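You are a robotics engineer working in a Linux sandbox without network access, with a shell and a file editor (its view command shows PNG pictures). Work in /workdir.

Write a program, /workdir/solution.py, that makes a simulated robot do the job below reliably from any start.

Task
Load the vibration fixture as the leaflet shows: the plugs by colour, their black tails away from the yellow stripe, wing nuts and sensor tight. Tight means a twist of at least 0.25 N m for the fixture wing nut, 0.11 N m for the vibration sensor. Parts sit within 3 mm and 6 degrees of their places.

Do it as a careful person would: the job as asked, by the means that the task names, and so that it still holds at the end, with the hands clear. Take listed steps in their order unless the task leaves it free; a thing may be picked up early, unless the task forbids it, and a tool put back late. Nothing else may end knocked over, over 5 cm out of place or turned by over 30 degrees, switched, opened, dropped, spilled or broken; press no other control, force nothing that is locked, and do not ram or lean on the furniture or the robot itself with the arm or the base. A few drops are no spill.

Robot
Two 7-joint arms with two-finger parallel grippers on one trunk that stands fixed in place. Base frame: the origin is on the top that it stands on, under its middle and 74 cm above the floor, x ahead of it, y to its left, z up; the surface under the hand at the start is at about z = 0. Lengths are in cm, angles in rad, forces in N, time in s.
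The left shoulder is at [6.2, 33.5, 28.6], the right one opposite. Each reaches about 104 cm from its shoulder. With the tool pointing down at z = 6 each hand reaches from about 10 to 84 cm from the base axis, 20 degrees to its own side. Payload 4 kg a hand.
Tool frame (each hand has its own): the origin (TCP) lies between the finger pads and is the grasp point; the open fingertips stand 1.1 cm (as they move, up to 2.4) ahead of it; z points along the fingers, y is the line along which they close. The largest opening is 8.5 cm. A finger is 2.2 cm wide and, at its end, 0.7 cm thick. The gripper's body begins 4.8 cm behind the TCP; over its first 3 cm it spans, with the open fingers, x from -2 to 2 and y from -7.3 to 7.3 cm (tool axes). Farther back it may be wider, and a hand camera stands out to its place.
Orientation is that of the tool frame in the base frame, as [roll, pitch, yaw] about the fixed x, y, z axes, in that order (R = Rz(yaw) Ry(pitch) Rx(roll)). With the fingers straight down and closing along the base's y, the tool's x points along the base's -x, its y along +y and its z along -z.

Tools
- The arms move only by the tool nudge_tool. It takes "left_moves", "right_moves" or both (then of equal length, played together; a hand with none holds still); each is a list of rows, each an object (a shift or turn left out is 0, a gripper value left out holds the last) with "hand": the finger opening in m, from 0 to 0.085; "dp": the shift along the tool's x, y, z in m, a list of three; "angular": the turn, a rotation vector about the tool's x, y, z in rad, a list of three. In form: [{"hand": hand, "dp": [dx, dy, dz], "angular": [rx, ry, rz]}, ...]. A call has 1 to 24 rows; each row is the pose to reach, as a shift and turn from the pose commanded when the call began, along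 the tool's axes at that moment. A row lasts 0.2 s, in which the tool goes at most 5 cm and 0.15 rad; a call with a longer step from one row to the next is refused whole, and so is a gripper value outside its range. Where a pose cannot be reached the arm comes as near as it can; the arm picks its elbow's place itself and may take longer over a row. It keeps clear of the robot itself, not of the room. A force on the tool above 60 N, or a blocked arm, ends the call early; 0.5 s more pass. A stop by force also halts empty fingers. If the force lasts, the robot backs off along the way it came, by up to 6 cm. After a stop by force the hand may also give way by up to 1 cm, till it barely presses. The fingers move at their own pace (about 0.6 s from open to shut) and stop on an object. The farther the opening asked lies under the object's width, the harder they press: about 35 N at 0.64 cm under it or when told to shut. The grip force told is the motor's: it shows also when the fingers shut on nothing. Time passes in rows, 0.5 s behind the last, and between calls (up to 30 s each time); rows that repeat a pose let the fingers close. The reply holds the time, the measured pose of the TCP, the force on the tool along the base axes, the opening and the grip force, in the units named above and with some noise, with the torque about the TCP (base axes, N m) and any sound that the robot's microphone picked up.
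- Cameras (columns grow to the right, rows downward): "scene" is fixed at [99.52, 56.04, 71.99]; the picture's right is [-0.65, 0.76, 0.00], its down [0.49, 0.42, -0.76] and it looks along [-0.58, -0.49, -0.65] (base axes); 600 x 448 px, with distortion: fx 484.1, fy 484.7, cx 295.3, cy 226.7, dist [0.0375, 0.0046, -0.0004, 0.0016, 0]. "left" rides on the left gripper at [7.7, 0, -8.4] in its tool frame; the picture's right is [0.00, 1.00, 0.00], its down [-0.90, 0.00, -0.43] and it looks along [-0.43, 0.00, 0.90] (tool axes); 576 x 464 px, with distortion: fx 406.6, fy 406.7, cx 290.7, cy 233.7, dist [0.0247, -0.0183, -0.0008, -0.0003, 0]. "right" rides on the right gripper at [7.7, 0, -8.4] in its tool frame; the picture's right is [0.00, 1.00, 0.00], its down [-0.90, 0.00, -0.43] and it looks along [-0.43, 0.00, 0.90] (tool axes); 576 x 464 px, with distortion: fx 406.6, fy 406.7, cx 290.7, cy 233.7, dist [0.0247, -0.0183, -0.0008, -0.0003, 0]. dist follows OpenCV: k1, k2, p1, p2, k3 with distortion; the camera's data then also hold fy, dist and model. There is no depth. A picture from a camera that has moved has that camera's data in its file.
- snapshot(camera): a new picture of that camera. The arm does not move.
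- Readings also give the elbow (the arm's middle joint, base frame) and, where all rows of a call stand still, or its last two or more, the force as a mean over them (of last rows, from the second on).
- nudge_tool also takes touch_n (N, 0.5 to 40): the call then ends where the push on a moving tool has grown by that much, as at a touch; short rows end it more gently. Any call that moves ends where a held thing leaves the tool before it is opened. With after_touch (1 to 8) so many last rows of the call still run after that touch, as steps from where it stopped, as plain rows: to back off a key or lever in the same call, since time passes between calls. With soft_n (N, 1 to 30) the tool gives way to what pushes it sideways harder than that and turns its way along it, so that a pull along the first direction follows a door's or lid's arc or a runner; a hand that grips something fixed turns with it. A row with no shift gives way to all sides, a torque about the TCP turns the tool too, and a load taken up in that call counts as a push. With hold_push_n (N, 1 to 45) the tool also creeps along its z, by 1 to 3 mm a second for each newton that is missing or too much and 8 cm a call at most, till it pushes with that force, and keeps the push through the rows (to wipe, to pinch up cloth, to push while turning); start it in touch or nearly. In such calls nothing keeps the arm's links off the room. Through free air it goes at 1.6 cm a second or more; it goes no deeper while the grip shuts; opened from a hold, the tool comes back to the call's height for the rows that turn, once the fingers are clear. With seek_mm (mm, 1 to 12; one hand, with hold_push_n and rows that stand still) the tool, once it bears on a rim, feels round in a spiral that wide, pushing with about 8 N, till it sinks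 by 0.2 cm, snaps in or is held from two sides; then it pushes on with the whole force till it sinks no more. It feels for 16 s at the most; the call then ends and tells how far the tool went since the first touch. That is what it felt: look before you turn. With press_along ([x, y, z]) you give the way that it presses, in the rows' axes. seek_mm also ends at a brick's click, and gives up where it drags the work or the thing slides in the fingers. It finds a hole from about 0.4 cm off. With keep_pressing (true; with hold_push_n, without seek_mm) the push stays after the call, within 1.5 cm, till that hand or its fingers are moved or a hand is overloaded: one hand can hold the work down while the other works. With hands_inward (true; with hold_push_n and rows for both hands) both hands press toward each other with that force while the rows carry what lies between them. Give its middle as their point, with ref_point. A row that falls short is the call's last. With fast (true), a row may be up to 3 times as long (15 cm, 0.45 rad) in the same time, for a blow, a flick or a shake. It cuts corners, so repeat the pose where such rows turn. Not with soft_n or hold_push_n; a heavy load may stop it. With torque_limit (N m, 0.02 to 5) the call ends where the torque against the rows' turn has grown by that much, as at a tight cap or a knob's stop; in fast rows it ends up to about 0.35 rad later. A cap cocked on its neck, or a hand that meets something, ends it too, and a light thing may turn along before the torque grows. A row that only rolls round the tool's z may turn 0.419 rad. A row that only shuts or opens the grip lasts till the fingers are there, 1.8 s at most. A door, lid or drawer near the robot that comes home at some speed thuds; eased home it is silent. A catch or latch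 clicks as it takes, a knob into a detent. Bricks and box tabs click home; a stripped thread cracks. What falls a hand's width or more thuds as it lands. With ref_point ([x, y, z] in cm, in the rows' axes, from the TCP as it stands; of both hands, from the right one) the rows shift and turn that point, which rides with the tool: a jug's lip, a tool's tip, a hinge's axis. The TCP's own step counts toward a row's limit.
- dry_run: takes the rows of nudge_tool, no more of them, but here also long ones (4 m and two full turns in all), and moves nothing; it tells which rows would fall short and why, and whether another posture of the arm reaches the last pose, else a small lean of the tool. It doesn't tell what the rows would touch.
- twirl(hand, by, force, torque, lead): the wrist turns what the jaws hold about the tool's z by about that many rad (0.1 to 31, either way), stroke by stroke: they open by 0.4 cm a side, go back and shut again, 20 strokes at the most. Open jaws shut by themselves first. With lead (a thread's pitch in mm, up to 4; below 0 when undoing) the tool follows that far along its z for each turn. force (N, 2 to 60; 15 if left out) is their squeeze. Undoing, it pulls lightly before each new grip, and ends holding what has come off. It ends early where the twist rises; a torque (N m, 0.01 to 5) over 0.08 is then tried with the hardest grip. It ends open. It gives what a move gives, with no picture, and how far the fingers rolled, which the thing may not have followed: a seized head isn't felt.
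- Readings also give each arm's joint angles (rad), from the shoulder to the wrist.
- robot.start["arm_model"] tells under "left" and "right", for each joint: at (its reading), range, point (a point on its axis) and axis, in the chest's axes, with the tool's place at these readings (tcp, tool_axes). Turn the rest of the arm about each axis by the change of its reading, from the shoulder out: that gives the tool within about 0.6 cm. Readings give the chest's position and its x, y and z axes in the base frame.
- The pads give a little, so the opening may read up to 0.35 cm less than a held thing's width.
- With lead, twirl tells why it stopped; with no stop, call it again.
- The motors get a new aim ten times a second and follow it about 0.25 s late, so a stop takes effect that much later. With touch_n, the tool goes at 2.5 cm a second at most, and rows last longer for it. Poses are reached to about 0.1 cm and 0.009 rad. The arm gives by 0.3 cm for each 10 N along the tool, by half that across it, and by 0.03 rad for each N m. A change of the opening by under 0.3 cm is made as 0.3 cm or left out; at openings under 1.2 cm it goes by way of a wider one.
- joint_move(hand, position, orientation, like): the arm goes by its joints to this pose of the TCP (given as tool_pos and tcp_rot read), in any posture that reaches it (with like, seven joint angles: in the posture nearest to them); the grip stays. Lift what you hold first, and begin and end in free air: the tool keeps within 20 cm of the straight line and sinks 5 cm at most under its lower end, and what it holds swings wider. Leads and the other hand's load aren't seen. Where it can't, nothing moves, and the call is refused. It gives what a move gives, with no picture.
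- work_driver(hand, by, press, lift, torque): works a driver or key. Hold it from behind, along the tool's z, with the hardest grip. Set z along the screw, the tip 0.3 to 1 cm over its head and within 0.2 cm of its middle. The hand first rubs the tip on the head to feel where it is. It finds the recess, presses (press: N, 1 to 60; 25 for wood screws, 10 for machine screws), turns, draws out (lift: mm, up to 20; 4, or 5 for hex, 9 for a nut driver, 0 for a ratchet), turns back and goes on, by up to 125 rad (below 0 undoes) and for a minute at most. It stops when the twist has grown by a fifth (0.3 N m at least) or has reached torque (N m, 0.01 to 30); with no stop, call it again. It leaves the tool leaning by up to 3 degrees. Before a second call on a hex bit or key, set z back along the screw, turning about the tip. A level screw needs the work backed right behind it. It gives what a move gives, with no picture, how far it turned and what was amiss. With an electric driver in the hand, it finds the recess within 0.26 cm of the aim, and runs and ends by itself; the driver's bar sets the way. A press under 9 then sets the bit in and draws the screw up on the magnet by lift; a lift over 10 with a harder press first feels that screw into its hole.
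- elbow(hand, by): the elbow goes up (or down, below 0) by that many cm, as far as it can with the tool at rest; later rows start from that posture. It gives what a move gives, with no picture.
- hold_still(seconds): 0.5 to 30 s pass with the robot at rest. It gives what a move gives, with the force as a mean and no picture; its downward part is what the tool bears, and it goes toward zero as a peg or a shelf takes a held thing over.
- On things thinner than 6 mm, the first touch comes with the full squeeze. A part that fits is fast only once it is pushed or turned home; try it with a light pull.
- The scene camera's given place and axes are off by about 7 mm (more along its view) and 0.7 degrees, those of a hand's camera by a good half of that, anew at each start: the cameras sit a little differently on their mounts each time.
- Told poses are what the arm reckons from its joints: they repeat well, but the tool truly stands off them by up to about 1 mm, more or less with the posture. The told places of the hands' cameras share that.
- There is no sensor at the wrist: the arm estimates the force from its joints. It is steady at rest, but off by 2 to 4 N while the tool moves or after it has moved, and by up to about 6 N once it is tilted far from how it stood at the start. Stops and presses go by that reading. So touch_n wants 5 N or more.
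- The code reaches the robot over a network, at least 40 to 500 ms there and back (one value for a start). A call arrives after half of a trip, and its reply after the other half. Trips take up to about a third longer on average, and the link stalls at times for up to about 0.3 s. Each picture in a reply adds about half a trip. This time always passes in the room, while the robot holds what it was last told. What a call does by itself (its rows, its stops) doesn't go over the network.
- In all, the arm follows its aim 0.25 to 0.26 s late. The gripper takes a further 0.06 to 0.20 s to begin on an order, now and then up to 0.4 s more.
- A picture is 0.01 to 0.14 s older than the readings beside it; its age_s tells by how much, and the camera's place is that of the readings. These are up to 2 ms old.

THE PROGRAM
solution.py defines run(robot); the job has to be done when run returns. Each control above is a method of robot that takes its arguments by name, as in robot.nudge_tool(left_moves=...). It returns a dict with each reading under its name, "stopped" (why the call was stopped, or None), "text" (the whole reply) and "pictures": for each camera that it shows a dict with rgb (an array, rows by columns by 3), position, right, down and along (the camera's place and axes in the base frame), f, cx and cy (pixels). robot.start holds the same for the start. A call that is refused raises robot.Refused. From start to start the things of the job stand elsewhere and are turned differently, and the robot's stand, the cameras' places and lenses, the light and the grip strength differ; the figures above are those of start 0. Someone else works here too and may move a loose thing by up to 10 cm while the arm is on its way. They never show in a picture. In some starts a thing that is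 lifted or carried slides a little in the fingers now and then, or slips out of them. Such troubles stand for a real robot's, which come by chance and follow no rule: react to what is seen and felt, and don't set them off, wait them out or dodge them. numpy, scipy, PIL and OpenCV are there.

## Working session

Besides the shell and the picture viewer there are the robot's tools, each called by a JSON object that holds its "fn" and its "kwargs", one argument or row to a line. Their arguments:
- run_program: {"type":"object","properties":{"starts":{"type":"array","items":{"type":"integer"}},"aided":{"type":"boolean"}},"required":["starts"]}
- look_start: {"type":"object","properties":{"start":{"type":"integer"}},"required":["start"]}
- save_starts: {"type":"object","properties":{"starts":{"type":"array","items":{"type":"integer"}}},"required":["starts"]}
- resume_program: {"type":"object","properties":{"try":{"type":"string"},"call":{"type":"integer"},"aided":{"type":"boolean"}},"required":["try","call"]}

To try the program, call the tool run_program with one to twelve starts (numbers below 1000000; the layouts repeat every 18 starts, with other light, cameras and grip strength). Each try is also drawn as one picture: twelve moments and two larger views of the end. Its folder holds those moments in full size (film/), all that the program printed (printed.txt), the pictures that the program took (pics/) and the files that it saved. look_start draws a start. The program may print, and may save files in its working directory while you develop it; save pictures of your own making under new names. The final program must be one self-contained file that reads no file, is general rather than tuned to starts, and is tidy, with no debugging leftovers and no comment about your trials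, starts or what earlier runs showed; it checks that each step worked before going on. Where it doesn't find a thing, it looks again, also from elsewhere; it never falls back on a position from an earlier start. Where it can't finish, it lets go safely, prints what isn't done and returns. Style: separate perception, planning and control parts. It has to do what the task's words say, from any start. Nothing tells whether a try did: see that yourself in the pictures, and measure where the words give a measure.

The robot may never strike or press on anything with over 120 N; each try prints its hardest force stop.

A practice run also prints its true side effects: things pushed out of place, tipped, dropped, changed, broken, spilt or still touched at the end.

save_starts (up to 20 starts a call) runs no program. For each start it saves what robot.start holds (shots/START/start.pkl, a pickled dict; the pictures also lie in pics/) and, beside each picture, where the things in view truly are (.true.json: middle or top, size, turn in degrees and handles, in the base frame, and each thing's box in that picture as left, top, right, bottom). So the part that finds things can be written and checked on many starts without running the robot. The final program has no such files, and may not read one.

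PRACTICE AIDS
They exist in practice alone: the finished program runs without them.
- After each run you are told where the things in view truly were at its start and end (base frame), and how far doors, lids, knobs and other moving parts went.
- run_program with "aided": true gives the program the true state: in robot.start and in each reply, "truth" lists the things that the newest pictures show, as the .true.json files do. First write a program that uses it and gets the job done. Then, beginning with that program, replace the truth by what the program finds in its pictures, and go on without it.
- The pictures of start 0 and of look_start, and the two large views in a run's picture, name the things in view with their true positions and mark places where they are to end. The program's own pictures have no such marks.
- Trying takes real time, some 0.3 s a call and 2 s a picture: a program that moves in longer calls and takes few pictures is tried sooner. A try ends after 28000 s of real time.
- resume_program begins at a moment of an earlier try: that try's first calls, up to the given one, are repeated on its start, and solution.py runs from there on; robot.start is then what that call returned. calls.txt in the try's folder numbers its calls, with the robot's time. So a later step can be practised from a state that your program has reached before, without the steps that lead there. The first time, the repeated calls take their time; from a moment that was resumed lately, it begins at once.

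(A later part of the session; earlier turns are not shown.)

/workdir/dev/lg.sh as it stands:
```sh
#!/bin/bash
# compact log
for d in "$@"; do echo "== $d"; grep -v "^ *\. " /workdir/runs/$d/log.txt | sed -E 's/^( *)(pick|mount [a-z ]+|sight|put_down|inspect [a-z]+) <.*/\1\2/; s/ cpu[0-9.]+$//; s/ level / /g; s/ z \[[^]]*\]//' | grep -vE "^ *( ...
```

{"fn": "run_program", "kwargs": {
  "starts": [2,6,7,9,10,12,15,16],
  "aided": true
}}

```text
start 2: the program ran to its end; ended at 1519 s after 822 calls; force stops 0; side effects: none; picture: runs/030_start2/film.png
truly, at the start (base frame, cm): fixture base middle [52.9, 8.2, 5.7], turned -107.0 degrees; plug saddle middle [76.0, 12.7, 1.8], turned -175.0 degrees; blue field plug middle [32.2, 9.9, 1.4], turned -20.0 degrees; orange field plug middle [20.6, 2.1, 1.4], turned 157.0 degrees; grey field plug middle [23.2, 20.5, 1.4], turned 12.0 degrees; plug saddle middle [77.3, 0.9, 1.8], turned -175.0 degrees; grey field plug middle [27.5, -2.4, 1.4], turned -180.0 degrees; blue field plug middle [10.8, -10.8, 1.4], turned -23.0 degrees; orange field plug middle [40.3, -10.2, 1.4], turned 159.0 degrees; clamp bar middle [74.2, -9.1, 1.0], turned 3.0 degrees; fixture wing nut middle [58.3, -10.4, 0.9], turned 133.0 degrees; fixture wing nut middle [47.2, -12.2, 0.9], turned -25.0 degrees; vibration sensor middle [36.1, -1.2, 0.9], turned 24.0 degrees; leaflet middle [49.9, -27.1, 13.3], turned 180.0 degrees; patch chart middle [42.0, -50.1, 13.3], turned 0.0 degrees
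truly, at the end (base frame, cm): fixture base middle [52.9, 8.2, 5.7], turned -107.0 degrees; plug saddle middle [52.8, 8.1, 3.2], turned 73.0 degrees; blue field plug middle [55.3, 12.2, 3.6], turned -107.0 degrees; orange field plug middle [52.7, 3.5, 7.2], turned -107.0 degrees; grey field plug middle [55.3, 12.3, 7.2], turned -108.0 degrees; plug saddle middle [52.8, 8.3, 6.8], turned -107.0 degrees; grey field plug middle [52.6, 3.3, 3.6], turned -107.0 degrees; blue field plug middle [54.0, 7.9, 7.2], turned -107.0 degrees; orange field plug middle [54.0, 7.8, 3.6], turned -107.0 degrees; clamp bar middle [53.0, 8.3, 9.6], turned -107.0 degrees; fixture wing nut middle [55.4, 16.6, 10.9], turned 44.0 degrees; fixture wing nut middle [50.4, -0.2, 10.9], turned -159.0 degrees; vibration sensor middle [53.0, 8.3, 11.4], turned -167.0 degrees; patch chart middle [42.0, -50.1, 13.3], turned 0.0 degrees
Looking for it: the grey plug slipped out of the fingers.
Looking for it: INJECTED clamp bar.
Looking for it: the clamp bar slipped out of the fingers.
Looking for it: the wing nut slipped out of the fingers.
Looking for it: INJECTED wing nut.
Looking for it: the wing nut slipped out of the fingers.
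Trying again: the vibration sensor did not go onto its seat.

start 6: the program ran to its end; ended at 1439 s after 809 calls; force stops 0; side effects: none; picture: runs/030_start6/film.png
truly, at the start (base frame, cm): fixture base middle [45.3, 17.3, 5.7], turned 64.0 degrees; plug saddle middle [74.7, 19.6, 1.8], turned -44.0 degrees; blue field plug middle [31.5, 12.1, 1.4], turned -168.0 degrees; orange field plug middle [17.7, 14.3, 1.4], turned -59.0 degrees; grey field plug middle [8.7, -9.0, 1.4], turned 14.0 degrees; plug saddle middle [78.7, 2.1, 1.8], turned 157.0 degrees; grey field plug middle [17.5, -17.5, 1.4], turned 140.0 degrees; blue field plug middle [18.8, -4.1, 1.4], turned 173.0 degrees; orange field plug middle [34.7, -4.8, 1.4], turned -88.0 degrees; clamp bar middle [59.2, 8.1, 1.0], turned -87.0 degrees; fixture wing nut middle [56.1, -6.3, 0.9], turned 58.0 degrees; fixture wing nut middle [41.4, 1.6, 0.9], turned 74.0 degrees; vibration sensor middle [38.3, -12.7, 0.9], turned 149.0 degrees; leaflet middle [48.0, -26.9, 13.3], turned -180.0 degrees
truly, at the end (base frame, cm): fixture base middle [45.2, 17.4, 5.7], turned 65.0 degrees; plug saddle middle [45.3, 17.3, 3.2], turned -115.0 degrees; blue field plug middle [42.3, 13.7, 3.6], turned 65.0 degrees; orange field plug middle [44.2, 17.9, 3.6], turned 65.0 degrees; grey field plug middle [42.1, 13.8, 7.2], turned 65.0 degrees; plug saddle middle [45.2, 17.5, 6.8], turned 65.0 degrees; grey field plug middle [46.2, 22.0, 3.6], turned 65.0 degrees; blue field plug middle [44.1, 18.0, 7.2], turned 65.0 degrees; orange field plug middle [46.0, 22.2, 7.2], turned 63.0 degrees; clamp bar middle [45.3, 17.4, 9.6], turned -115.0 degrees; fixture wing nut middle [41.5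, 9.4, 10.9], turned 95.0 degrees; fixture wing nut middle [49.0, 25.3, 10.9], turned 34.0 degrees; vibration sensor middle [45.3, 17.4, 11.4], turned -106.0 degrees; patch chart middle [42.0, -50.1, 13.3], turned 0.0 degrees
Looking for it: INJECTED clamp bar.
Looking for it: INJECTED clamp bar.
Looking for it: the sensor slipped out of the fingers.
Looking for it: the sensor slipped out of the fingers.

start 7: the program ran to its end; ended at 1661 s after 768 calls; force stops 0; side effects: none; picture: runs/030_start7/film.png
truly, at the start (base frame, cm): fixture base middle [45.6, 2.0, 5.7], turned -176.0 degrees; plug saddle middle [56.9, 16.3, 1.8], turned -11.0 degrees; blue field plug middle [38.9, 18.2, 1.4], turned 152.0 degrees; orange field plug middle [29.7, 6.1, 1.4], turned -20.0 degrees; grey field plug middle [9.4, 0.2, 1.4], turned -179.0 degrees; plug saddle middle [71.8, 4.7, 1.8], turned -175.0 degrees; grey field plug middle [23.1, 3.3, 1.4], turned 173.0 degrees; blue field plug middle [16.6, -18.5, 1.4], turned 144.0 degrees; orange field plug middle [19.8, -9.2, 1.4], turned -99.0 degrees; clamp bar middle [77.0, -6.3, 1.0], turned 172.0 degrees; fixture wing nut middle [59.8, -4.0, 0.9], turned -78.0 degrees; fixture wing nut middle [36.4, -9.3, 0.9], turned -26.0 degrees; vibration sensor middle [29.8, -4.7, 0.9], turned 142.0 degrees; leaflet middle [48.9, -27.3, 13.3], turned 179.0 degrees; patch chart middle [42.0, -50.1, 13.3], turned 0.0 degrees
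truly, at the end (base frame, cm): fixture base middle [45.6, 2.0, 5.7], turned -176.0 degrees; plug saddle middle [45.5, 2.1, 3.2], turned -177.0 degrees; blue field plug middle [50.2, 1.2, 3.6], turned -176.0 degrees; orange field plug middle [41.0, 0.6, 7.2], turned -177.0 degrees; grey field plug middle [50.2, 1.1, 7.2], turned -176.0 degrees; plug saddle middle [45.5, 2.1, 6.8], turned -176.0 degrees; grey field plug middle [41.0, 0.6, 3.6], turned -176.0 degrees; blue field plug middle [45.6, 0.9, 7.2], turned -176.0 degrees; orange field plug middle [45.7, 0.9, 3.6], turned -176.0 degrees; clamp bar middle [45.7, 2.1, 9.6], turned -176.0 degrees; fixture wing nut middle [50.1, -0.8, 9.4], turned 93.0 degrees; fixture wing nut middle [43.8, -1.6, 2.7], turned 90.0 degrees; vibration sensor middle [27.6, -6.8, 0.9], turned -52.0 degrees; patch chart middle [42.0, -50.1, 13.3], turned 0.0 degrees
Looking for it: INJECTED saddle.
Looking for it: INJECTED wing nut.
Looking for it: the wing nut slipped out of the fingers.
Looking for it: INJECTED wing nut.
Looking for it: INJECTED wing nut.
Stopped: no way was found to take a wing nut to its seat. Not done: left wing nut, right wing nut, vibration sensor.

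start 9: the program ran to its end; ended at 1932 s after 867 calls; force stops 0; side effects: none; picture: runs/030_start9/film.png
truly, at the start (base frame, cm): fixture base middle [48.0, 5.0, 5.7], turned -180.0 degrees; plug saddle middle [71.5, 25.7, 1.8], turned -161.0 degrees; blue field plug middle [41.3, 24.8, 1.4], turned 93.0 degrees; orange field plug middle [23.5, 8.0, 1.4], turned 122.0 degrees; grey field plug middle [27.1, 19.7, 1.4], turned -83.0 degrees; plug saddle middle [73.7, 8.9, 1.8], turned -173.0 degrees; grey field plug middle [23.2, -8.8, 1.4], turned -168.0 degrees; blue field plug middle [11.2, 8.5, 1.4], turned -61.0 degrees; orange field plug middle [32.2, -1.4, 1.4], turned -12.0 degrees; clamp bar middle [74.1, -21.7, 1.0], turned 112.0 degrees; fixture wing nut middle [63.0, -0.9, 0.9], turned 157.0 degrees; fixture wing nut middle [53.5, -5.0, 0.9], turned 22.0 degrees; vibration sensor middle [41.4, -8.3, 0.9], turned 180.0 degrees; leaflet middle [42.7, -26.7, 13.3], turned 178.0 degrees; patch chart middle [42.0, -50.1, 13.3], turned 0.0 degrees
truly, at the end (base frame, cm): fixture base middle [48.0, 5.0, 5.7], turned 180.0 degrees; plug saddle middle [48.1, 5.1, 3.2], turned 180.0 degrees; blue field plug middle [52.7, 3.8, 3.6], turned 180.0 degrees; orange field plug middle [48.1, 3.8, 3.6], turned 180.0 degrees; grey field plug middle [43.5, 3.9, 3.6], turned 180.0 degrees; plug saddle middle [48.1, 5.0, 6.8], turned -180.0 degrees; grey field plug middle [52.7, 3.8, 7.2], turned -180.0 degrees; blue field plug middle [48.1, 3.8, 7.2], turned -180.0 degrees; orange field plug middle [43.5, 3.8, 7.2], turned -180.0 degrees; clamp bar middle [48.0, 5.0, 9.6], turned 0.0 degrees; fixture wing nut middle [39.2,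 5.0, 10.9], turned -90.0 degrees; fixture wing nut middle [56.8, 5.0, 10.9], turned -170.0 degrees; vibration sensor middle [48.0, 5.0, 11.4], turned 119.0 degrees; patch chart middle [42.0, -50.1, 13.3], turned 0.0 degrees
Looking for it: INJECTED saddle.
Looking for it: INJECTED saddle.
Looking for it: INJECTED saddle.
Looking for it: INJECTED saddle.
Looking for it: INJECTED clamp bar.
Looking for it: the wing nut slipped out of the fingers.

start 10: the program ran to its end; ended at 1112 s after 591 calls; force stops 0; side effects: none; picture: runs/030_start10/film.png
truly, at the start (base frame, cm): fixture base middle [50.0, 13.6, 5.7], turned -104.0 degrees; plug saddle middle [75.0, 20.8, 1.8], turned -10.0 degrees; blue field plug middle [37.7, 7.5, 1.4], turned 6.0 degrees; orange field plug middle [24.5, 11.9, 1.4], turned -139.0 degrees; grey field plug middle [13.6, 6.2, 1.4], turned 63.0 degrees; plug saddle middle [74.7, -10.6, 1.8], turned 164.0 degrees; grey field plug middle [26.9, -7.7, 1.4], turned 175.0 degrees; blue field plug middle [11.9, -3.6, 1.4], turned -158.0 degrees; orange field plug middle [35.8, -4.4, 1.4], turned 130.0 degrees; clamp bar middle [74.2, 2.0, 1.0], turned 18.0 degrees; fixture wing nut middle [57.4, -6.8, 0.9], turned 132.0 degrees; fixture wing nut middle [49.8, -7.3, 0.9], turned 47.0 degrees; vibration sensor middle [43.8, -5.2, 0.9], turned -76.0 degrees; leaflet middle [46.8, -27.1, 13.3], turned 180.0 degrees; patch chart middle [42.0, -50.1, 13.3], turned 0.0 degrees
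truly, at the end (base frame, cm): fixture base middle [50.0, 13.6, 5.7], turned -104.0 degrees; plug saddle middle [50.0, 13.5, 3.2], turned 76.0 degrees; blue field plug middle [51.3, 13.2, 7.2], turned -104.0 degrees; orange field plug middle [51.2, 13.3, 3.6], turned -104.0 degrees; grey field plug middle [52.4, 17.7, 7.2], turned -103.0 degrees; plug saddle middle [50.0, 13.6, 6.8], turned -104.0 degrees; grey field plug middle [50.1, 8.7, 3.6], turned -104.0 degrees; blue field plug middle [52.4, 17.7, 3.6], turned -104.0 degrees; orange field plug middle [50.1, 8.8, 7.2], turned -104.0 degrees; clamp bar middle [50.1, 13.7, 9.6], turned 76.0 degrees; fixture wing nut middle [52.2, 22.1, 10.9], turned -172.0 degrees; fixture wing nut middle [47.8, 5.1, 10.9], turned 16.0 degrees; vibration sensor middle [50.1, 13.7, 11.4], turned 135.0 degrees; patch chart middle [42.0, -50.1, 13.3], turned 0.0 degrees
Looking for it: INJECTED saddle.
Looking for it: the sensor slipped out of the fingers.

start 12: the program ran to its end; ended at 1264 s after 663 calls; force stops 0; side effects: none; picture: runs/030_start12/film.png
truly, at the start (base frame, cm): fixture base middle [47.8, 12.4, 5.7], turned -115.0 degrees; plug saddle middle [74.7, 15.2, 1.8], turned -87.0 degrees; blue field plug middle [30.3, 7.1, 1.4], turned -68.0 degrees; orange field plug middle [24.5, 22.2, 1.4], turned -63.0 degrees; grey field plug middle [16.5, 18.4, 1.4], turned -1.0 degrees; plug saddle middle [65.2, 5.0, 1.8], turned -99.0 degrees; grey field plug middle [22.2, -5.7, 1.4], turned 173.0 degrees; blue field plug middle [13.7, 3.8, 1.4], turned -36.0 degrees; orange field plug middle [31.9, -3.2, 1.4], turned 170.0 degrees; clamp bar middle [77.0, -11.1, 1.0], turned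 3.0 degrees; fixture wing nut middle [58.6, -11.3, 0.9], turned 58.0 degrees; fixture wing nut middle [42.1, -11.3, 0.9], turned 167.0 degrees; vibration sensor middle [49.4, -5.3, 0.9], turned 102.0 degrees; leaflet middle [41.6, -27.3, 13.3], turned 180.0 degrees
truly, at the end (base frame, cm): fixture base middle [47.8, 12.4, 5.7], turned -115.0 degrees; plug saddle middle [47.7, 12.5, 6.8], turned 65.0 degrees; blue field plug middle [50.8, 16.1, 3.6], turned -115.0 degrees; orange field plug middle [48.9, 11.9, 3.6], turned -114.0 degrees; grey field plug middle [50.8, 16.2, 7.2], turned -115.0 degrees; plug saddle middle [47.8, 12.4, 3.2], turned 66.0 degrees; grey field plug middle [47.0, 7.8, 3.6], turned -114.0 degrees; blue field plug middle [48.9, 11.9, 7.2], turned -115.0 degrees; orange field plug middle [47.0, 7.8, 7.2], turned -115.0 degrees; clamp bar middle [47.8, 12.4, 9.6], turned -115.0 degrees; fixture wing nut middle [51.5, 20.4, 10.9], turned 32.0 degrees; fixture wing nut middle [44.1, 4.4, 10.9], turned 34.0 degrees; vibration sensor middle [47.8, 12.4, 11.4], turned 75.0 degrees; patch chart middle [42.0, -50.1, 13.3], turned 0.0 degrees
Looking for it: INJECTED clamp bar.
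Looking for it: INJECTED clamp bar.

start 15: the program ran to its end; ended at 1607 s after 864 calls; force stops 0; side effects: none; picture: runs/030_start15/film.png
truly, at the start (base frame, cm): fixture base middle [20.9, 3.6, 5.7], turned -27.0 degrees; plug saddle middle [19.5, 23.0, 1.8], turned 0.0 degrees; blue field plug middle [17.3, -19.4, 1.4], turned 150.0 degrees; orange field plug middle [27.6, -19.0, 1.4], turned -89.0 degrees; grey field plug middle [25.7, -32.5, 1.4], turned 140.0 degrees; plug saddle middle [26.5, 35.6, 1.8], turned 171.0 degrees; grey field plug middle [38.0, -24.5, 1.4], turned -106.0 degrees; blue field plug middle [49.1, -26.8, 1.4], turned -61.0 degrees; orange field plug middle [41.2, -11.6, 1.4], turned -95.0 degrees; clamp bar middle [42.2, 29.1, 1.0], turned -102.0 degrees; fixture wing nut middle [46.3, 6.9, 0.9], turned 82.0 degrees; fixture wing nut middle [36.3, 14.7, 0.9], turned 71.0 degrees; vibration sensor middle [40.0, -5.8, 0.9], turned -24.0 degrees; leaflet middle [61.9, 3.0, 13.3], turned -90.0 degrees
truly, at the end (base frame, cm): fixture base middle [20.9, 3.5, 5.7], turned -28.0 degrees; plug saddle middle [20.9, 3.4, 3.2], turned -28.0 degrees; blue field plug middle [21.4, 4.7, 7.2], turned -28.0 degrees; orange field plug middle [25.4, 2.5, 7.2], turned -26.0 degrees; grey field plug middle [17.3, 6.8, 7.2], turned -28.0 degrees; plug saddle middle [20.8, 3.5, 6.8], turned -28.0 degrees; grey field plug middle [25.5, 2.4, 3.6], turned 152.0 degrees; blue field plug middle [17.4, 6.6, 3.6], turned -28.0 degrees; orange field plug middle [21.5, 4.5, 3.6], turned -28.0 degrees; clamp bar middle [20.8, 3.5, 9.6], turned 152.0 degrees; fixture wing nut middle [13.1, 7.6, 10.9], turned -56.0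 degrees; fixture wing nut middle [28.7, -0.6, 10.9], turned 89.0 degrees; vibration sensor middle [20.8, 3.5, 11.4], turned 32.0 degrees; unpolished connector middle [30.9, 57.5, 4.4], turned -90.0 degrees; unpolished connector middle [26.1, 57.5, 4.4], turned -90.0 degrees; connector holder middle [28.5, 62.0, 1.3], turned -90.0 degrees
Looking for it: INJECTED saddle.
Looking for it: the grey plug slipped out of the fingers.
Looking for it: the grey plug slipped out of the fingers.
Looking for it: INJECTED clamp bar.
Looking for it: INJECTED wing nut.
Looking for it: INJECTED wing nut.
Looking for it: the wing nut slipped out of the fingers.

start 16: the program ran to its end; ended at 1344 s after 721 calls; force stops 0; side effects: none; picture: runs/030_start16/film.png
truly, at the start (base frame, cm): fixture base middle [38.3, 15.7, 5.7], turned -100.0 degrees; plug saddle middle [56.1, 19.0, 1.8], turned -67.0 degrees; blue field plug middle [34.6, 0.1, 1.4], turned -89.0 degrees; orange field plug middle [21.2, 8.6, 1.4], turned 171.0 degrees; grey field plug middle [20.7, 17.9, 1.4], turned -113.0 degrees; plug saddle middle [60.8, 0.4, 1.8], turned 157.0 degrees; grey field plug middle [13.5, 6.7, 1.4], turned -161.0 degrees; blue field plug middle [14.0, -6.1, 1.4], turned -138.0 degrees; orange field plug middle [27.6, -9.2, 1.4], turned -142.0 degrees; clamp bar middle [65.3, -10.7, 1.0], turned -172.0 degrees; fixture wing nut middle [51.0, -10.3, 0.9], turned -55.0 degrees; fixture wing nut middle [45.3, -8.3, 0.9], turned -1.0 degrees; vibration sensor middle [42.4, -2.1, 0.9], turned 94.0 degrees; leaflet middle [42.0, -26.4, 13.3], turned 180.0 degrees
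truly, at the end (base frame, cm): fixture base middle [38.3, 15.7, 5.7], turned -100.0 degrees; plug saddle middle [38.3, 15.7, 6.8], turned 80.0 degrees; blue field plug middle [39.5, 15.5, 7.2], turned -99.0 degrees; orange field plug middle [39.5, 15.5, 3.6], turned -100.0 degrees; grey field plug middle [38.7, 11.0, 3.6], turned -100.0 degrees; plug saddle middle [38.3, 15.7, 3.2], turned -100.0 degrees; grey field plug middle [40.3, 19.9, 7.2], turned -100.0 degrees; blue field plug middle [40.4, 20.0, 3.6], turned -101.0 degrees; orange field plug middle [38.7, 10.9, 7.2], turned -100.0 degrees; clamp bar middle [38.4, 15.8, 9.6], turned -100.0 degrees; fixture wing nut middle [39.9, 24.4, 10.9], turned 18.0 degrees; fixture wing nut middle [36.7, 7.0, 10.9], turned 49.0 degrees; vibration sensor middle [38.4, 15.8, 11.4], turned 20.0 degrees; patch chart middle [37.0, -50.1, 13.3], turned 0.0 degrees
Looking for it: INJECTED saddle.
Looking for it: INJECTED clamp bar.
Looking for it: INJECTED clamp bar.
Looking for it: INJECTED clamp bar.
```

```bash
cd /workdir; W=200 dev/lg.sh 030_start7 | awk '/clamp bar/{f=1} f' | tail -n 75 | cut -c1-200
```

```text
next_transfer [left wing nut,right wing nut] -> [left wing nut,<T left <wing nut [65.0, -5.0, 0.85] yaw 30.0 t0 s0.84/0.65> grip [0.0, 0.0, 0.0] to [65.0, -0.5, 0.4] upright st0.0 c4.2>] 
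  recognise [v88,v89] <wing nut rolled right [64.66, -4.72, 0.84] yaw 29.4 t0 s0.73/0.62> -> True  d[0.42, -0.0, -0.16] r[0.1, -0.6, -19.5] sup0.62 TRUE [64.8, -4.7, 0.8] yaw 119.0 tilt 90
next_transfer [left wing nut,right wing nut] -> [left wing nut,<T left <wing nut rolled right [64.66, -4.72, 0.84] yaw 29.4 t0 s0.73/0.62> grip [0.0, 0.0, -0.11] to [65.0, -0.5, 0.4] upright st0.0 c2.
put_down
  !! Slipped the wing nut slipped out of the fingers
search left <wing nut rolled right [65.0, -1.05, 0.51] yaw -90.0 t65 s0.73/0.62> [[54.42, 2.66, 10.62],[54.42, 2.66, 10.62],[54.42, 2.66, 10.62],[54.42, 2.66, 10.62],[54.42, 2.66, 10.62],[54.42, 2.66,
  relocate [v90,v91,v92] <wing nut upright [65.12, -0.04, 1.01] yaw -94.6 t0 s0.65/0.87> [65.0, -1.05, 0.51] [[54.42, 2.66, 10.62],[54.42, 2.66, 10.62],[54.42, 2.66, 10.62],[54.42, 2.66, 10.62],[54.42
next_transfer [left wing nut,right wing nut] -> [left wing nut,<T left <wing nut upright [65.12, -0.04, 1.01] yaw -94.6 t0 s0.65/0.87> grip [0.0, 0.0, 0.0, 0.0, 1.69] to [54.4, 2.7, 9.8] seat st3.1 c2
  recognise [v93,v94] <wing nut upright [65.18, 0.03, 1.01] yaw -94.9 t0 s0.60/0.71> -> True  d[-0.07, 0.06, 0.0] r[0.0, 0.0, -0.2] sup0.71 TRUE [65.2, -0.1, 1.0] yaw -95.0 tilt 0
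next_transfer [left wing nut,right wing nut] -> [left wing nut,<T left <wing nut upright [65.18, 0.03, 1.01] yaw -94.9 t0 s0.60/0.71> grip [0.0, 0.0, 0.0, 0.0, 1.69] to [54.4, 2.7, 9.8] seat st3.1 c2.
mount left wing nut
  INJECTED at [2.5, 0.3, 0.0]
  !! Slipped INJECTED wing nut
search left <wing nut upright [43.18, 1.61, 14.33] yaw 33.7 t0 s0.60/0.71> [[54.42, 2.66, 10.62],[54.42, 2.66, 10.62],[54.42, 2.66, 10.62],[54.42, 2.66, 10.62],[54.42, 2.66, 10.62],[54.42, 2.66, 10.62
  relocate [v95,v96,v97] <wing nut upright [43.15, 1.8, 10.83] yaw 32.8 t0 s0.45/0.78> [43.18, 1.61, 14.33] [[54.42, 2.66, 10.62],[54.42, 2.66, 10.62],[54.42, 2.66, 10.62],[54.42, 2.66, 10.62],[54.42,
next_transfer [left wing nut,right wing nut] -> [left wing nut,<T right <wing nut upright [43.15, 1.8, 10.83] yaw 32.8 t0 s0.45/0.78> grip [0.0, 0.0, 0.0, 0.0, 1.69] to [45.0, 19.0, 0.0] upright st0.0
  recognise [v98,v99] <wing nut upright [43.32, 1.8, 11.01] yaw 33.4 t1 s0.55/0.82> -> True  d[0.15, -0.09, 0.18] r[0.2, -0.8, 0.6] sup0.82 TRUE [43.3, 1.7, 10.9] yaw 33.0 tilt 0
next_transfer [left wing nut,right wing nut] -> [left wing nut,<T right <wing nut upright [43.32, 1.8, 11.01] yaw 33.4 t1 s0.55/0.82> grip [0.0, 0.0, 0.0, 0.0, 1.69] to [45.0, 19.0, 0.0] upright st0.0
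  work_free right <wing nut upright [43.32, 1.8, 11.01] yaw 33.4 t1 s0.55/0.82> [0.0, 0.0, 3.0]
  => work_free True
put_down
next_transfer [left wing nut,right wing nut] -> [left wing nut,<T right <wing nut upright [45.0, 19.0, 1.01] yaw 30.0 t0 s0.55/0.82> grip [0.0, 0.0, 0.0, 0.0, 1.69] to [54.4, 2.7, 9.8] seat st3.1 c1.7
  recognise [v100,v101] <wing nut upright [44.92, 19.04, 1.01] yaw -150.1 t0 s0.64/0.78> -> True  d[-0.05, 0.08, 0.0] r[0.0, 0.0, 179.9] sup0.78 TRUE [44.9, 19.0, 1.0] yaw 30.0 tilt 0
next_transfer [left wing nut,right wing nut] -> [left wing nut,<T right <wing nut upright [44.92, 19.04, 1.01] yaw -150.1 t0 s0.64/0.78> grip [0.0, 3.14, 0.0, 0.0, 1.69] to [54.4, 2.7, 9.8] seat st3.1
mount left wing nut
  INJECTED at [-4.9, 1.4, 0.0]
  !! Slipped INJECTED wing nut
search right <wing nut upright [50.58, 1.02, 14.33] yaw -86.3 t0 s0.64/0.78> [[54.42, 2.66, 10.62],[54.42, 2.66, 10.62],[54.42, 2.66, 10.62],[54.42, 2.66, 10.62],[54.42, 2.66, 10.62],[54.42, 2.66, 10.
  relocate [v102,v103,v104] <wing nut [41.95, -1.44, 2.24] yaw -146.3 t0 s0.55/0.40> [50.58, 1.02, 14.33] [[54.42, 2.66, 10.62],[54.42, 2.66, 10.62],[54.42, 2.66, 10.62],[54.42, 2.66, 10.62],[54.42, 2
next_transfer [left wing nut,right wing nut] -> None 
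get_unstuck left wing nut
  search right <wing nut [41.95, -1.44, 2.24] yaw -146.3 t0 s0.55/0.40> [[54.42, 2.66, 10.62],[54.42, 2.66, 10.62],[54.42, 2.66, 10.62],[54.42, 2.66, 10.62],[54.42, 2.66, 10.62],[54.42, 2.66, 10.62]]
    relocate [v105,v106,v107] <wing nut [41.95, -1.44, 2.24] yaw -146.3 t0 s0.55/0.40> [41.95, -1.44, 2.24] [[54.42, 2.66, 10.62],[54.42, 2.66, 10.62],[54.42, 2.66, 10.62],[54.42, 2.66, 10.62],[54.42,
    relocate [v108,v109,v110] <wing nut rolled left [43.44, -1.81, 2.74] yaw 2.8 t32 s0.52/0.42> [45.64, 2.09, 5.75] [[54.42, 2.66, 10.62],[54.42, 2.66, 10.62],[54.42, 2.66, 10.62],[54.42, 2.66, 10.62
next_transfer [left wing nut,right wing nut] -> None 
get_unstuck right wing nut
  search right <wing nut rolled left [43.44, -1.81, 2.74] yaw 2.8 t32 s0.52/0.42> [[36.86, 1.52, 10.62],[36.86, 1.52, 10.62],[36.86, 1.52, 10.62],[36.86, 1.52, 10.62],[36.86, 1.52, 10.62],[36.86, 1.52
    relocate [v111,v112,v113] <wing nut rolled left [43.44, -1.81, 2.74] yaw 2.8 t32 s0.52/0.42> [43.44, -1.81, 2.74] [[36.86, 1.52, 10.62],[36.86, 1.52, 10.62],[36.86, 1.52, 10.62],[36.86, 1.52, 10.6
    relocate [v114,v115,v116] <wing nut rolled left [43.35, -1.64, 2.83] yaw -2.0 t30 s0.52/0.44> [45.64, 2.09, 5.75] [[36.86, 1.52, 10.62],[36.86, 1.52, 10.62],[36.86, 1.52, 10.62],[36.86, 1.52, 10.6
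next_transfer [left wing nut,right wing nut] -> None 
get_unstuck left wing nut
  search right <wing nut rolled left [43.35, -1.64, 2.83] yaw -2.0 t30 s0.52/0.44> [[54.42, 2.66, 10.62],[54.42, 2.66, 10.62],[54.42, 2.66, 10.62],[54.42, 2.66, 10.62],[54.42, 2.66, 10.62],[54.42, 2.6
    relocate [v117,v118,v119] <wing nut rolled left [43.35, -1.64, 2.83] yaw -2.0 t30 s0.52/0.44> [43.35, -1.64, 2.83] [[54.42, 2.66, 10.62],[54.42, 2.66, 10.62],[54.42, 2.66, 10.62],[54.42, 2.66, 10.
    relocate [v120,v121,v122] <wing nut rolled left [43.35, -1.64, 2.83] yaw -2.0 t30 s0.52/0.44> [45.64, 2.09, 5.75] [[54.42, 2.66, 10.62],[54.42, 2.66, 10.62],[54.42, 2.66, 10.62],[54.42, 2.66, 10.6
    relocate [v123,v124,v125] <wing nut rolled left [43.35, -1.64, 2.83] yaw -2.0 t30 s0.52/0.44> [43.35, -1.64, 2.83] [[54.42, 2.66, 10.62],[54.42, 2.66, 10.62],[54.42, 2.66, 10.62],[54.42, 2.66, 10.
    relocate [v126,v127,v128] <wing nut rolled left [43.35, -1.64, 2.83] yaw -2.0 t30 s0.52/0.44> [45.64, 2.09, 5.75] [[54.42, 2.66, 10.62],[54.42, 2.66, 10.62],[54.42, 2.66, 10.62],[54.42, 2.66, 10.6
      take_stock [v129,v130,v131,v132,v133,v134,v135,v136,v137] -> None 
next_transfer [left wing nut,right wing nut] -> [left wing nut,<T left <wing nut [51.89, 41.84, 0.85] yaw 52.4 t0 s0.54/0.20> grip [0.0, 0.0, 0.0] to [57.0, 34.5, 0.4] upright st0.0 c3.5>] 
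  recognise [v138,v139] <wing nut [51.89, 41.84, 0.85] yaw 52.4 t0 s0.54/0.20> -> False  d[-0.0, 0.0, -0.0] r[-0.0, -0.0, -0.0] sup0.20 TRUE [50.1, -0.8, 9.4] yaw 93.0 tilt 25
  search left <wing nut [51.89, 41.84, 0.85] yaw 52.4 t0 s0.54/0.20>
    relocate [v140,v141,v142] <wing nut [51.89, 41.84, 0.85] yaw 52.4 t0 s0.54/0.20> [51.89, 41.84, 0.85] [] -> False  d[-0.0, 0.0, -0.0] r[-0.0, -0.0, -0.0] sup0.20 TRUE [50.1, -0.8, 9.4] yaw 93.0 ti
    relocate [v143,v144,v145] <wing nut upright [43.39, -1.5, 2.41] yaw 133.9 t0 s0.52/0.36> [45.64, 2.09, 5.75] [] -> True  d[-19.7, 0.56, -38.52] r[-89.8, -6.7, -6.7] sup0.36 TRUE [43.8, -1.6, 2.7] 
=> inspect False
next_transfer [left wing nut,right wing nut] -> None 
get_unstuck right wing nut
  search left <wing nut upright [43.39, -1.5, 2.41] yaw 133.9 t0 s0.52/0.36> [[36.86, 1.52, 10.62],[36.86, 1.52, 10.62],[36.86, 1.52, 10.62],[36.86, 1.52, 10.62],[36.86, 1.52, 10.62],[36.86, 1.52, 10.
    relocate [v146,v147,v148] <wing nut upright [43.39, -1.5, 2.41] yaw 133.9 t0 s0.52/0.36> [43.39, -1.5, 2.41] [[36.86, 1.52, 10.62],[36.86, 1.52, 10.62],[36.86, 1.52, 10.62],[36.86, 1.52, 10.62],[3
    relocate [v149,v150,v151] <wing nut upright [43.38, -1.45, 2.41] yaw 131.3 t0 s0.50/0.45> [45.64, 2.09, 5.75] [[36.86, 1.52, 10.62],[36.86, 1.52, 10.62],[36.86, 1.52, 10.62],[36.86, 1.52, 10.62],[
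next_transfer [left wing nut,right wing nut] -> None 
get_unstuck left wing nut
  search left <wing nut upright [43.38, -1.45, 2.41] yaw 131.3 t0 s0.50/0.45> [[54.42, 2.66, 10.62],[54.42, 2.66, 10.62],[54.42, 2.66, 10.62],[54.42, 2.66, 10.62],[54.42, 2.66, 10.62],[54.42, 2.66, 10
    relocate [v152,v153,v154] <wing nut upright [43.38, -1.45, 2.41] yaw 131.3 t0 s0.50/0.45> [43.38, -1.45, 2.41] [[54.42, 2.66, 10.62],[54.42, 2.66, 10.62],[54.42, 2.66, 10.62],[54.42, 2.66, 10.62],
    relocate [v155,v156,v157] <wing nut upright [43.31, -1.59, 2.41] yaw 140.1 t0 s0.50/0.35> [45.64, 2.09, 5.75] [[54.42, 2.66, 10.62],[54.42, 2.66, 10.62],[54.42, 2.66, 10.62],[54.42, 2.66, 10.62],[
next_transfer [left wing nut,right wing nut] -> None 
get_unstuck right wing nut
  search left <wing nut upright [43.31, -1.59, 2.41] yaw 140.1 t0 s0.50/0.35> [[36.86, 1.52, 10.62],[36.86, 1.52, 10.62],[36.86, 1.52, 10.62],[36.86, 1.52, 10.62],[36.86, 1.52, 10.62],[36.86, 1.52, 10
    relocate [v158,v159,v160] <wing nut upright [43.31, -1.59, 2.41] yaw 140.1 t0 s0.50/0.35> [43.31, -1.59, 2.41] [[36.86, 1.52, 10.62],[36.86, 1.52, 10.62],[36.86, 1.52, 10.62],[36.86, 1.52, 10.62],
    relocate [v161,v162,v163] <wing nut upright [43.31, -1.59, 2.41] yaw 140.1 t0 s0.50/0.35> [45.64, 2.09, 5.75] [[36.86, 1.52, 10.62],[36.86, 1.52, 10.62],[36.86, 1.52, 10.62],[36.86, 1.52, 10.62],[
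    relocate [v164,v165,v166] <wing nut upright [43.31, -1.59, 2.41] yaw 140.1 t0 s0.50/0.35> [43.31, -1.59, 2.41] [[36.86, 1.52, 10.62],[36.86, 1.52, 10.62],[36.86, 1.52, 10.62],[36.86, 1.52, 10.62],
    relocate [v167,v168,v169] <wing nut upright [43.31, -1.59, 2.41] yaw 140.1 t0 s0.50/0.35> [45.64, 2.09, 5.75] [[36.86, 1.52, 10.62],[36.86, 1.52, 10.62],[36.86, 1.52, 10.62],[36.86, 1.52, 10.62],[
      take_stock [v170,v171,v172,v173,v174,v175,v176,v177,v178] -> None 
next_transfer [left wing nut,right wing nut] -> None 
get_unstuck left wing nut
  !! Trouble no way was found to take a wing nut to its seat
END sim 1660.7 real 1677 cpu 356 undone ['left wing nut', 'right wing nut', 'vibration sensor']
```

```bash
cd /workdir && W=200 dev/lg.sh 030_start2 | awk '/vibration sensor/{f=1} f' | head -n 70 | cut -c1-200; grep -c push_out runs/030_*/log.txt; grep -E "^END" runs/030_*/log.txt
```

```text
next_transfer [vibration sensor] -> [vibration sensor,<T left <sensor [36.13, -1.25, 0.92] yaw 23.1 t0 s0.91/0.90> grip [0.59, 0.0, 0.0, 0.0, 1.74] to [32.2, -2.4, 1.0] st0.0 c6.7>] 
  recognise [v107] <sensor [36.02, -1.3, 0.92] yaw 23.5 t0 s0.89/0.78> -> True  d[-0.02, -0.01, -0.12] r[-0.0, 0.5, -0.0] sup0.78 TRUE [36.1, -1.2, 0.9] yaw 24.0 tilt 92
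next_transfer [vibration sensor] -> [vibration sensor,<T left <sensor [36.02, -1.3, 0.92] yaw 23.5 t0 s0.89/0.78> grip [0.59, 0.0, 0.0, 0.0, 1.74] to [32.2, -2.4, 1.0] st0.0 c5.7>] 
put_down
next_transfer [vibration sensor] -> [vibration sensor,<T left <sensor [33.0, -1.0, 0.92] yaw 60.0 t0 s0.89/0.78> grip [0.01, 0.0, -0.79, 0.0, 1.74] to [33.0, -5.0, 0.0] upright st0.0 c3.9>] 
  recognise [v108] <sensor [33.11, -0.96, 0.92] yaw 58.6 t0 s0.87/0.74> -> True  d[-0.04, 0.0, 0.09] r[-0.0, -1.4, 0.1] sup0.74 TRUE [33.2, -0.9, 0.9] yaw 60.0 tilt 92
next_transfer [vibration sensor] -> [vibration sensor,<T left <sensor [33.11, -0.96, 0.92] yaw 58.6 t0 s0.87/0.74> grip [0.01, 0.0, -0.79, 0.0, 1.74] to [33.0, -5.0, 0.0] upright st0.0 c3.9>] 
put_down
next_transfer [vibration sensor] -> [vibration sensor,<T left <sensor upright [33.0, -5.0, 1.56] yaw 120.0 t0 s0.87/0.74> grip [0.0, 1.05, 0.0, 0.0, 1.9] to [52.9, 8.3, 9.8] seat st3.1 c2.4>] 
  recognise [v109] <sensor upright [32.89, -5.12, 1.56] yaw 59.3 t0 s0.83/0.84> -> True  d[-0.05, 0.15, 0.0] r[0.0, 0.0, -60.7] sup0.84 TRUE [32.9, -5.1, 1.6] yaw -151.0 tilt 0
next_transfer [vibration sensor] -> [vibration sensor,<T left <sensor upright [32.89, -5.12, 1.56] yaw 59.3 t0 s0.83/0.84> grip [0.0, 2.09, 0.0, 0.0, 1.9] to [52.9, 8.3, 9.8] seat st3.1 c1.4>] 
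mount vibration sensor
    track_held v110 <sensor upright [52.93, 8.38, 14.96] yaw -77.1 t0 s0.83/0.30> -> True  d[-0.03, 0.05, 0.0] r[0.5, 0.2, -0.0] sup0.30 TRUE [52.9, 8.3, 14.7] yaw 73.0 tilt 0
    track_fixture v110 -> True  d[0.02, 0.04, 0.0] r[0.0, 0.0, 0.1] sup0.66 TRUE [52.9, 8.2, 5.7] yaw -107.0 tilt 0
  track_part v110 <clamp bar [52.95, 8.28, 9.55] yaw -106.9 t0 s0.84/0.90> -> True  d[0.01, -0.02, 0.0] r[0.0, 0.0, -0.1] sup0.90 TRUE [53.0, 8.3, 9.6] yaw -107.0 tilt 0
  start_on left [52.95, 8.28, 9.82]
  => start_on False
    track_held v111 <sensor upright [52.96, 8.27, 14.91] yaw -77.0 t1 s0.83/0.31> -> True  d[-0.02, 0.02, 0.01] r[0.5, 0.2, -0.0] sup0.31 TRUE [52.9, 8.2, 14.6] yaw 73.0 tilt 1
    track_fixture v111 -> True  d[0.01, -0.0, 0.0] r[0.0, 0.0, 0.0] sup0.67 TRUE [52.9, 8.2, 5.7] yaw -107.0 tilt 0
  track_part v111 <clamp bar [52.94, 8.27, 9.55] yaw -106.9 t0 s0.84/0.91> -> True  d[0.0, -0.01, 0.0] r[0.0, 0.0, 0.0] sup0.91 TRUE [53.0, 8.3, 9.6] yaw -107.0 tilt 0
  start_on left [52.94, 8.27, 9.82]
  => start_on False
    track_held v112 <sensor upright [52.97, 8.31, 14.89] yaw -77.1 t1 s0.83/0.32> -> True  d[-0.02, 0.02, 0.01] r[0.5, 0.2, -0.0] sup0.32 TRUE [52.9, 8.2, 14.6] yaw 73.0 tilt 1
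    track_fixture v112 -> True  d[-0.01, -0.02, 0.0] r[0.0, 0.0, -0.0] sup0.66 TRUE [52.9, 8.2, 5.7] yaw -107.0 tilt 0
  track_part v112 <clamp bar [52.92, 8.29, 9.55] yaw -106.9 t0 s0.84/0.94> -> True  d[0.0, -0.0, 0.0] r[0.0, 0.0, 0.0] sup0.94 TRUE [53.0, 8.3, 9.6] yaw -107.0 tilt 0
  start_on left [52.95, 8.16, 9.82]
  => start_on False
    track_held v113 <sensor upright [52.85, 8.29, 14.88] yaw -76.6 t0 s0.83/0.33> -> True  d[0.0, 0.0, 0.01] r[0.2, 0.1, -0.0] sup0.33 TRUE [52.8, 8.2, 14.6] yaw 73.0 tilt 0
    track_fixture v113 -> True  d[0.03, 0.01, 0.0] r[0.0, 0.0, -0.0] sup0.68 TRUE [52.9, 8.2, 5.7] yaw -107.0 tilt 0
  track_part v113 <clamp bar [52.93, 8.26, 9.55] yaw -106.9 t0 s0.84/0.91> -> True  d[0.0, 0.0, 0.0] r[0.0, 0.0, 0.0] sup0.91 TRUE [53.0, 8.3, 9.6] yaw -107.0 tilt 0
  start_on left [53.05, 8.22, 9.82]
  => start_on False
    track_held v114 <sensor upright [52.97, 8.25, 14.88] yaw -77.1 t0 s0.83/0.31> -> True  d[0.01, 0.01, 0.01] r[0.2, 0.1, -0.0] sup0.31 TRUE [52.9, 8.2, 14.6] yaw 73.0 tilt 1
    track_fixture v114 -> True  d[-0.01, 0.02, 0.0] r[0.0, 0.0, 0.0] sup0.71 TRUE [52.9, 8.2, 5.7] yaw -107.0 tilt 0
  track_part v114 <clamp bar [52.94, 8.26, 9.55] yaw -106.9 t0 s0.84/0.93> -> True  d[0.0, -0.0, 0.0] r[0.0, 0.0, 0.0] sup0.93 TRUE [53.0, 8.3, 9.6] yaw -107.0 tilt 0
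  start_on left [53.04, 8.35, 9.82]
  => start_on False
    track_held v115 <sensor upright [52.97, 8.28, 14.86] yaw -76.9 t0 s0.83/0.31> -> True  d[-0.02, 0.02, 0.01] r[0.5, 0.2, -0.0] sup0.31 TRUE [52.9, 8.2, 14.5] yaw 73.0 tilt 1
    track_fixture v115 -> True  d[0.0, 0.01, 0.0] r[0.0, 0.0, -0.0] sup0.68 TRUE [52.9, 8.2, 5.7] yaw -107.0 tilt 0
  track_part v115 <clamp bar [52.95, 8.26, 9.55] yaw -106.9 t0 s0.84/0.89> -> True  d[-0.0, -0.0, 0.0] r[0.0, 0.0, 0.0] sup0.89 TRUE [53.0, 8.3, 9.6] yaw -107.0 tilt 0
  start_on left [52.92, 8.39, 9.82]
  => start_on False
    track_held v116 <sensor upright [52.91, 8.32, 14.92] yaw -76.9 t0 s0.83/0.30> -> True  d[-0.02, 0.02, 0.01] r[0.4, 0.1, -0.0] sup0.30 TRUE [52.8, 8.2, 14.5] yaw 73.0 tilt 1
    track_fixture v116 -> True  d[-0.02, -0.02, 0.0] r[0.0, 0.0, -0.0] sup0.61 TRUE [52.9, 8.2, 5.7] yaw -107.0 tilt 0
  track_part v116 <clamp bar [52.94, 8.28, 9.55] yaw -106.9 t0 s0.84/0.93> -> True  d[0.0, 0.0, 0.0] r[0.0, 0.0, 0.0] sup0.93 TRUE [53.0, 8.3, 9.6] yaw -107.0 tilt 0
  start_on left [52.82, 8.32, 9.82]
  => start_on False
    track_held v117 <sensor upright [52.89, 8.3, 14.91] yaw -76.9 t0 s0.83/0.32> -> True  d[-0.0, 0.01, 0.01] r[0.3, 0.1, -0.0] sup0.32 TRUE [52.8, 8.2, 14.5] yaw 73.0 tilt 1
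    track_fixture v117 -> True  d[0.01, 0.01, 0.0] r[0.0, 0.0, 0.0] sup0.59 TRUE [52.9, 8.2, 5.7] yaw -107.0 tilt 0
  track_part v117 <clamp bar [52.95, 8.26, 9.55] yaw -106.9 t0 s0.84/0.93> -> True  d[0.0, -0.0, 0.0] r[0.0, 0.0, -0.0] sup0.93 TRUE [53.0, 8.3, 9.6] yaw -107.0 tilt 0
  start_on left [52.85, 8.17, 9.82]
  => start_on False
  !! Trouble the vibration sensor did not go onto its seat
put_back <T left <sensor upright [52.95, 8.26, 14.89] yaw -76.9 t0 s0.83/0.32> grip [0.0, 2.09, 0.0, 0.0, 1.9] to [52.9, 8.3, 9.8] seat st3.1 c1.4> <sensor upright [32.89, -5.12, 1.56] yaw 59.3 t0 s0.
  put_down
=> put_back True
next_transfer [vibration sensor] -> [vibration sensor,<T left <sensor upright [32.89, -5.12, 1.56] yaw 59.3 t0 s0.83/0.32> grip [0.0, 0.0, 0.0, 0.0, 1.9] to [52.9, 8.3, 9.8] seat st3.1 c2.4>] 
  recognise [v118] <sensor upright [33.0, -5.17, 1.56] yaw 179.7 t0 s0.86/0.79> -> True  d[0.01, -0.12, 0.0] r[0.0, 0.0, 120.4] sup0.79 TRUE [33.1, -5.1, 1.6] yaw -151.0 tilt 0
next_transfer [vibration sensor] -> [vibration sensor,<T left <sensor upright [33.0, -5.17, 1.56] yaw 179.7 t0 s0.86/0.79> grip [0.0, 4.19, 0.0, 0.0, 1.9] to [52.9, 8.3, 9.8] seat st3.1 c1.4>] 
mount vibration sensor
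    track_held v119 <sensor upright [52.91, 8.32, 14.83] yaw 163.3 t0 s0.86/0.52> -> True  d[0.03, 0.02, 0.01] r[0.1, 0.0, -0.0] sup0.52 TRUE [53.0, 8.4, 14.9] yaw -167.0 tilt 0
    track_fixture v119 -> True  d[-0.01, -0.0, 0.0] r[0.0, 0.0, 0.0] sup0.56 TRUE [52.9, 8.2, 5.7] yaw -107.0 tilt 0
  track_part v119 <clamp bar [52.95, 8.27, 9.55] yaw -106.9 t0 s0.84/0.91> -> True  d[0.0, 0.0, 0.0] r[0.0, 0.0, -0.0] sup0.91 TRUE [53.0, 8.3, 9.6] yaw -107.0 tilt 0
  start_on left [52.95, 8.27, 9.82]
  => start_on True
  screw_down left [52.95, 8.27, 9.82] 3.14
    proves_tight left 
    => proves_tight True
  => screw_down True
  track_fixture v120 -> True  d[0.02, -0.01, 0.0] r[0.0, 0.0, 0.0] sup0.59 TRUE [52.9, 8.2, 5.7] yaw -107.0 tilt 0
runs/030_start10/log.txt:0
runs/030_start12/log.txt:0
runs/030_start15/log.txt:0
runs/030_start16/log.txt:0
runs/030_start2/log.txt:1
runs/030_start6/log.txt:0
runs/030_start7/log.txt:0
runs/030_start9/log.txt:0
runs/030_start10/log.txt:END sim 1112.0 real 1464 cpu 111 undone []
runs/030_start12/log.txt:END sim 1264.3 real 1488 cpu 131 undone []
runs/030_start15/log.txt:END sim 1606.5 real 1829 cpu 206 undone []
runs/030_start16/log.txt:END sim 1344.1 real 1573 cpu 140 undone []
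runs/030_start2/log.txt:END sim 1518.8 real 1690 cpu 167 undone []
runs/030_start6/log.txt:END sim 1439.3 real 1668 cpu 159 undone []
runs/030_start7/log.txt:END sim 1660.7 real 1677 cpu 356 undone ['left wing nut', 'right wing nut', 'vibration sensor']
runs/030_start9/log.txt:END sim 1932.1 real 1994 cpu 201 undone []
```

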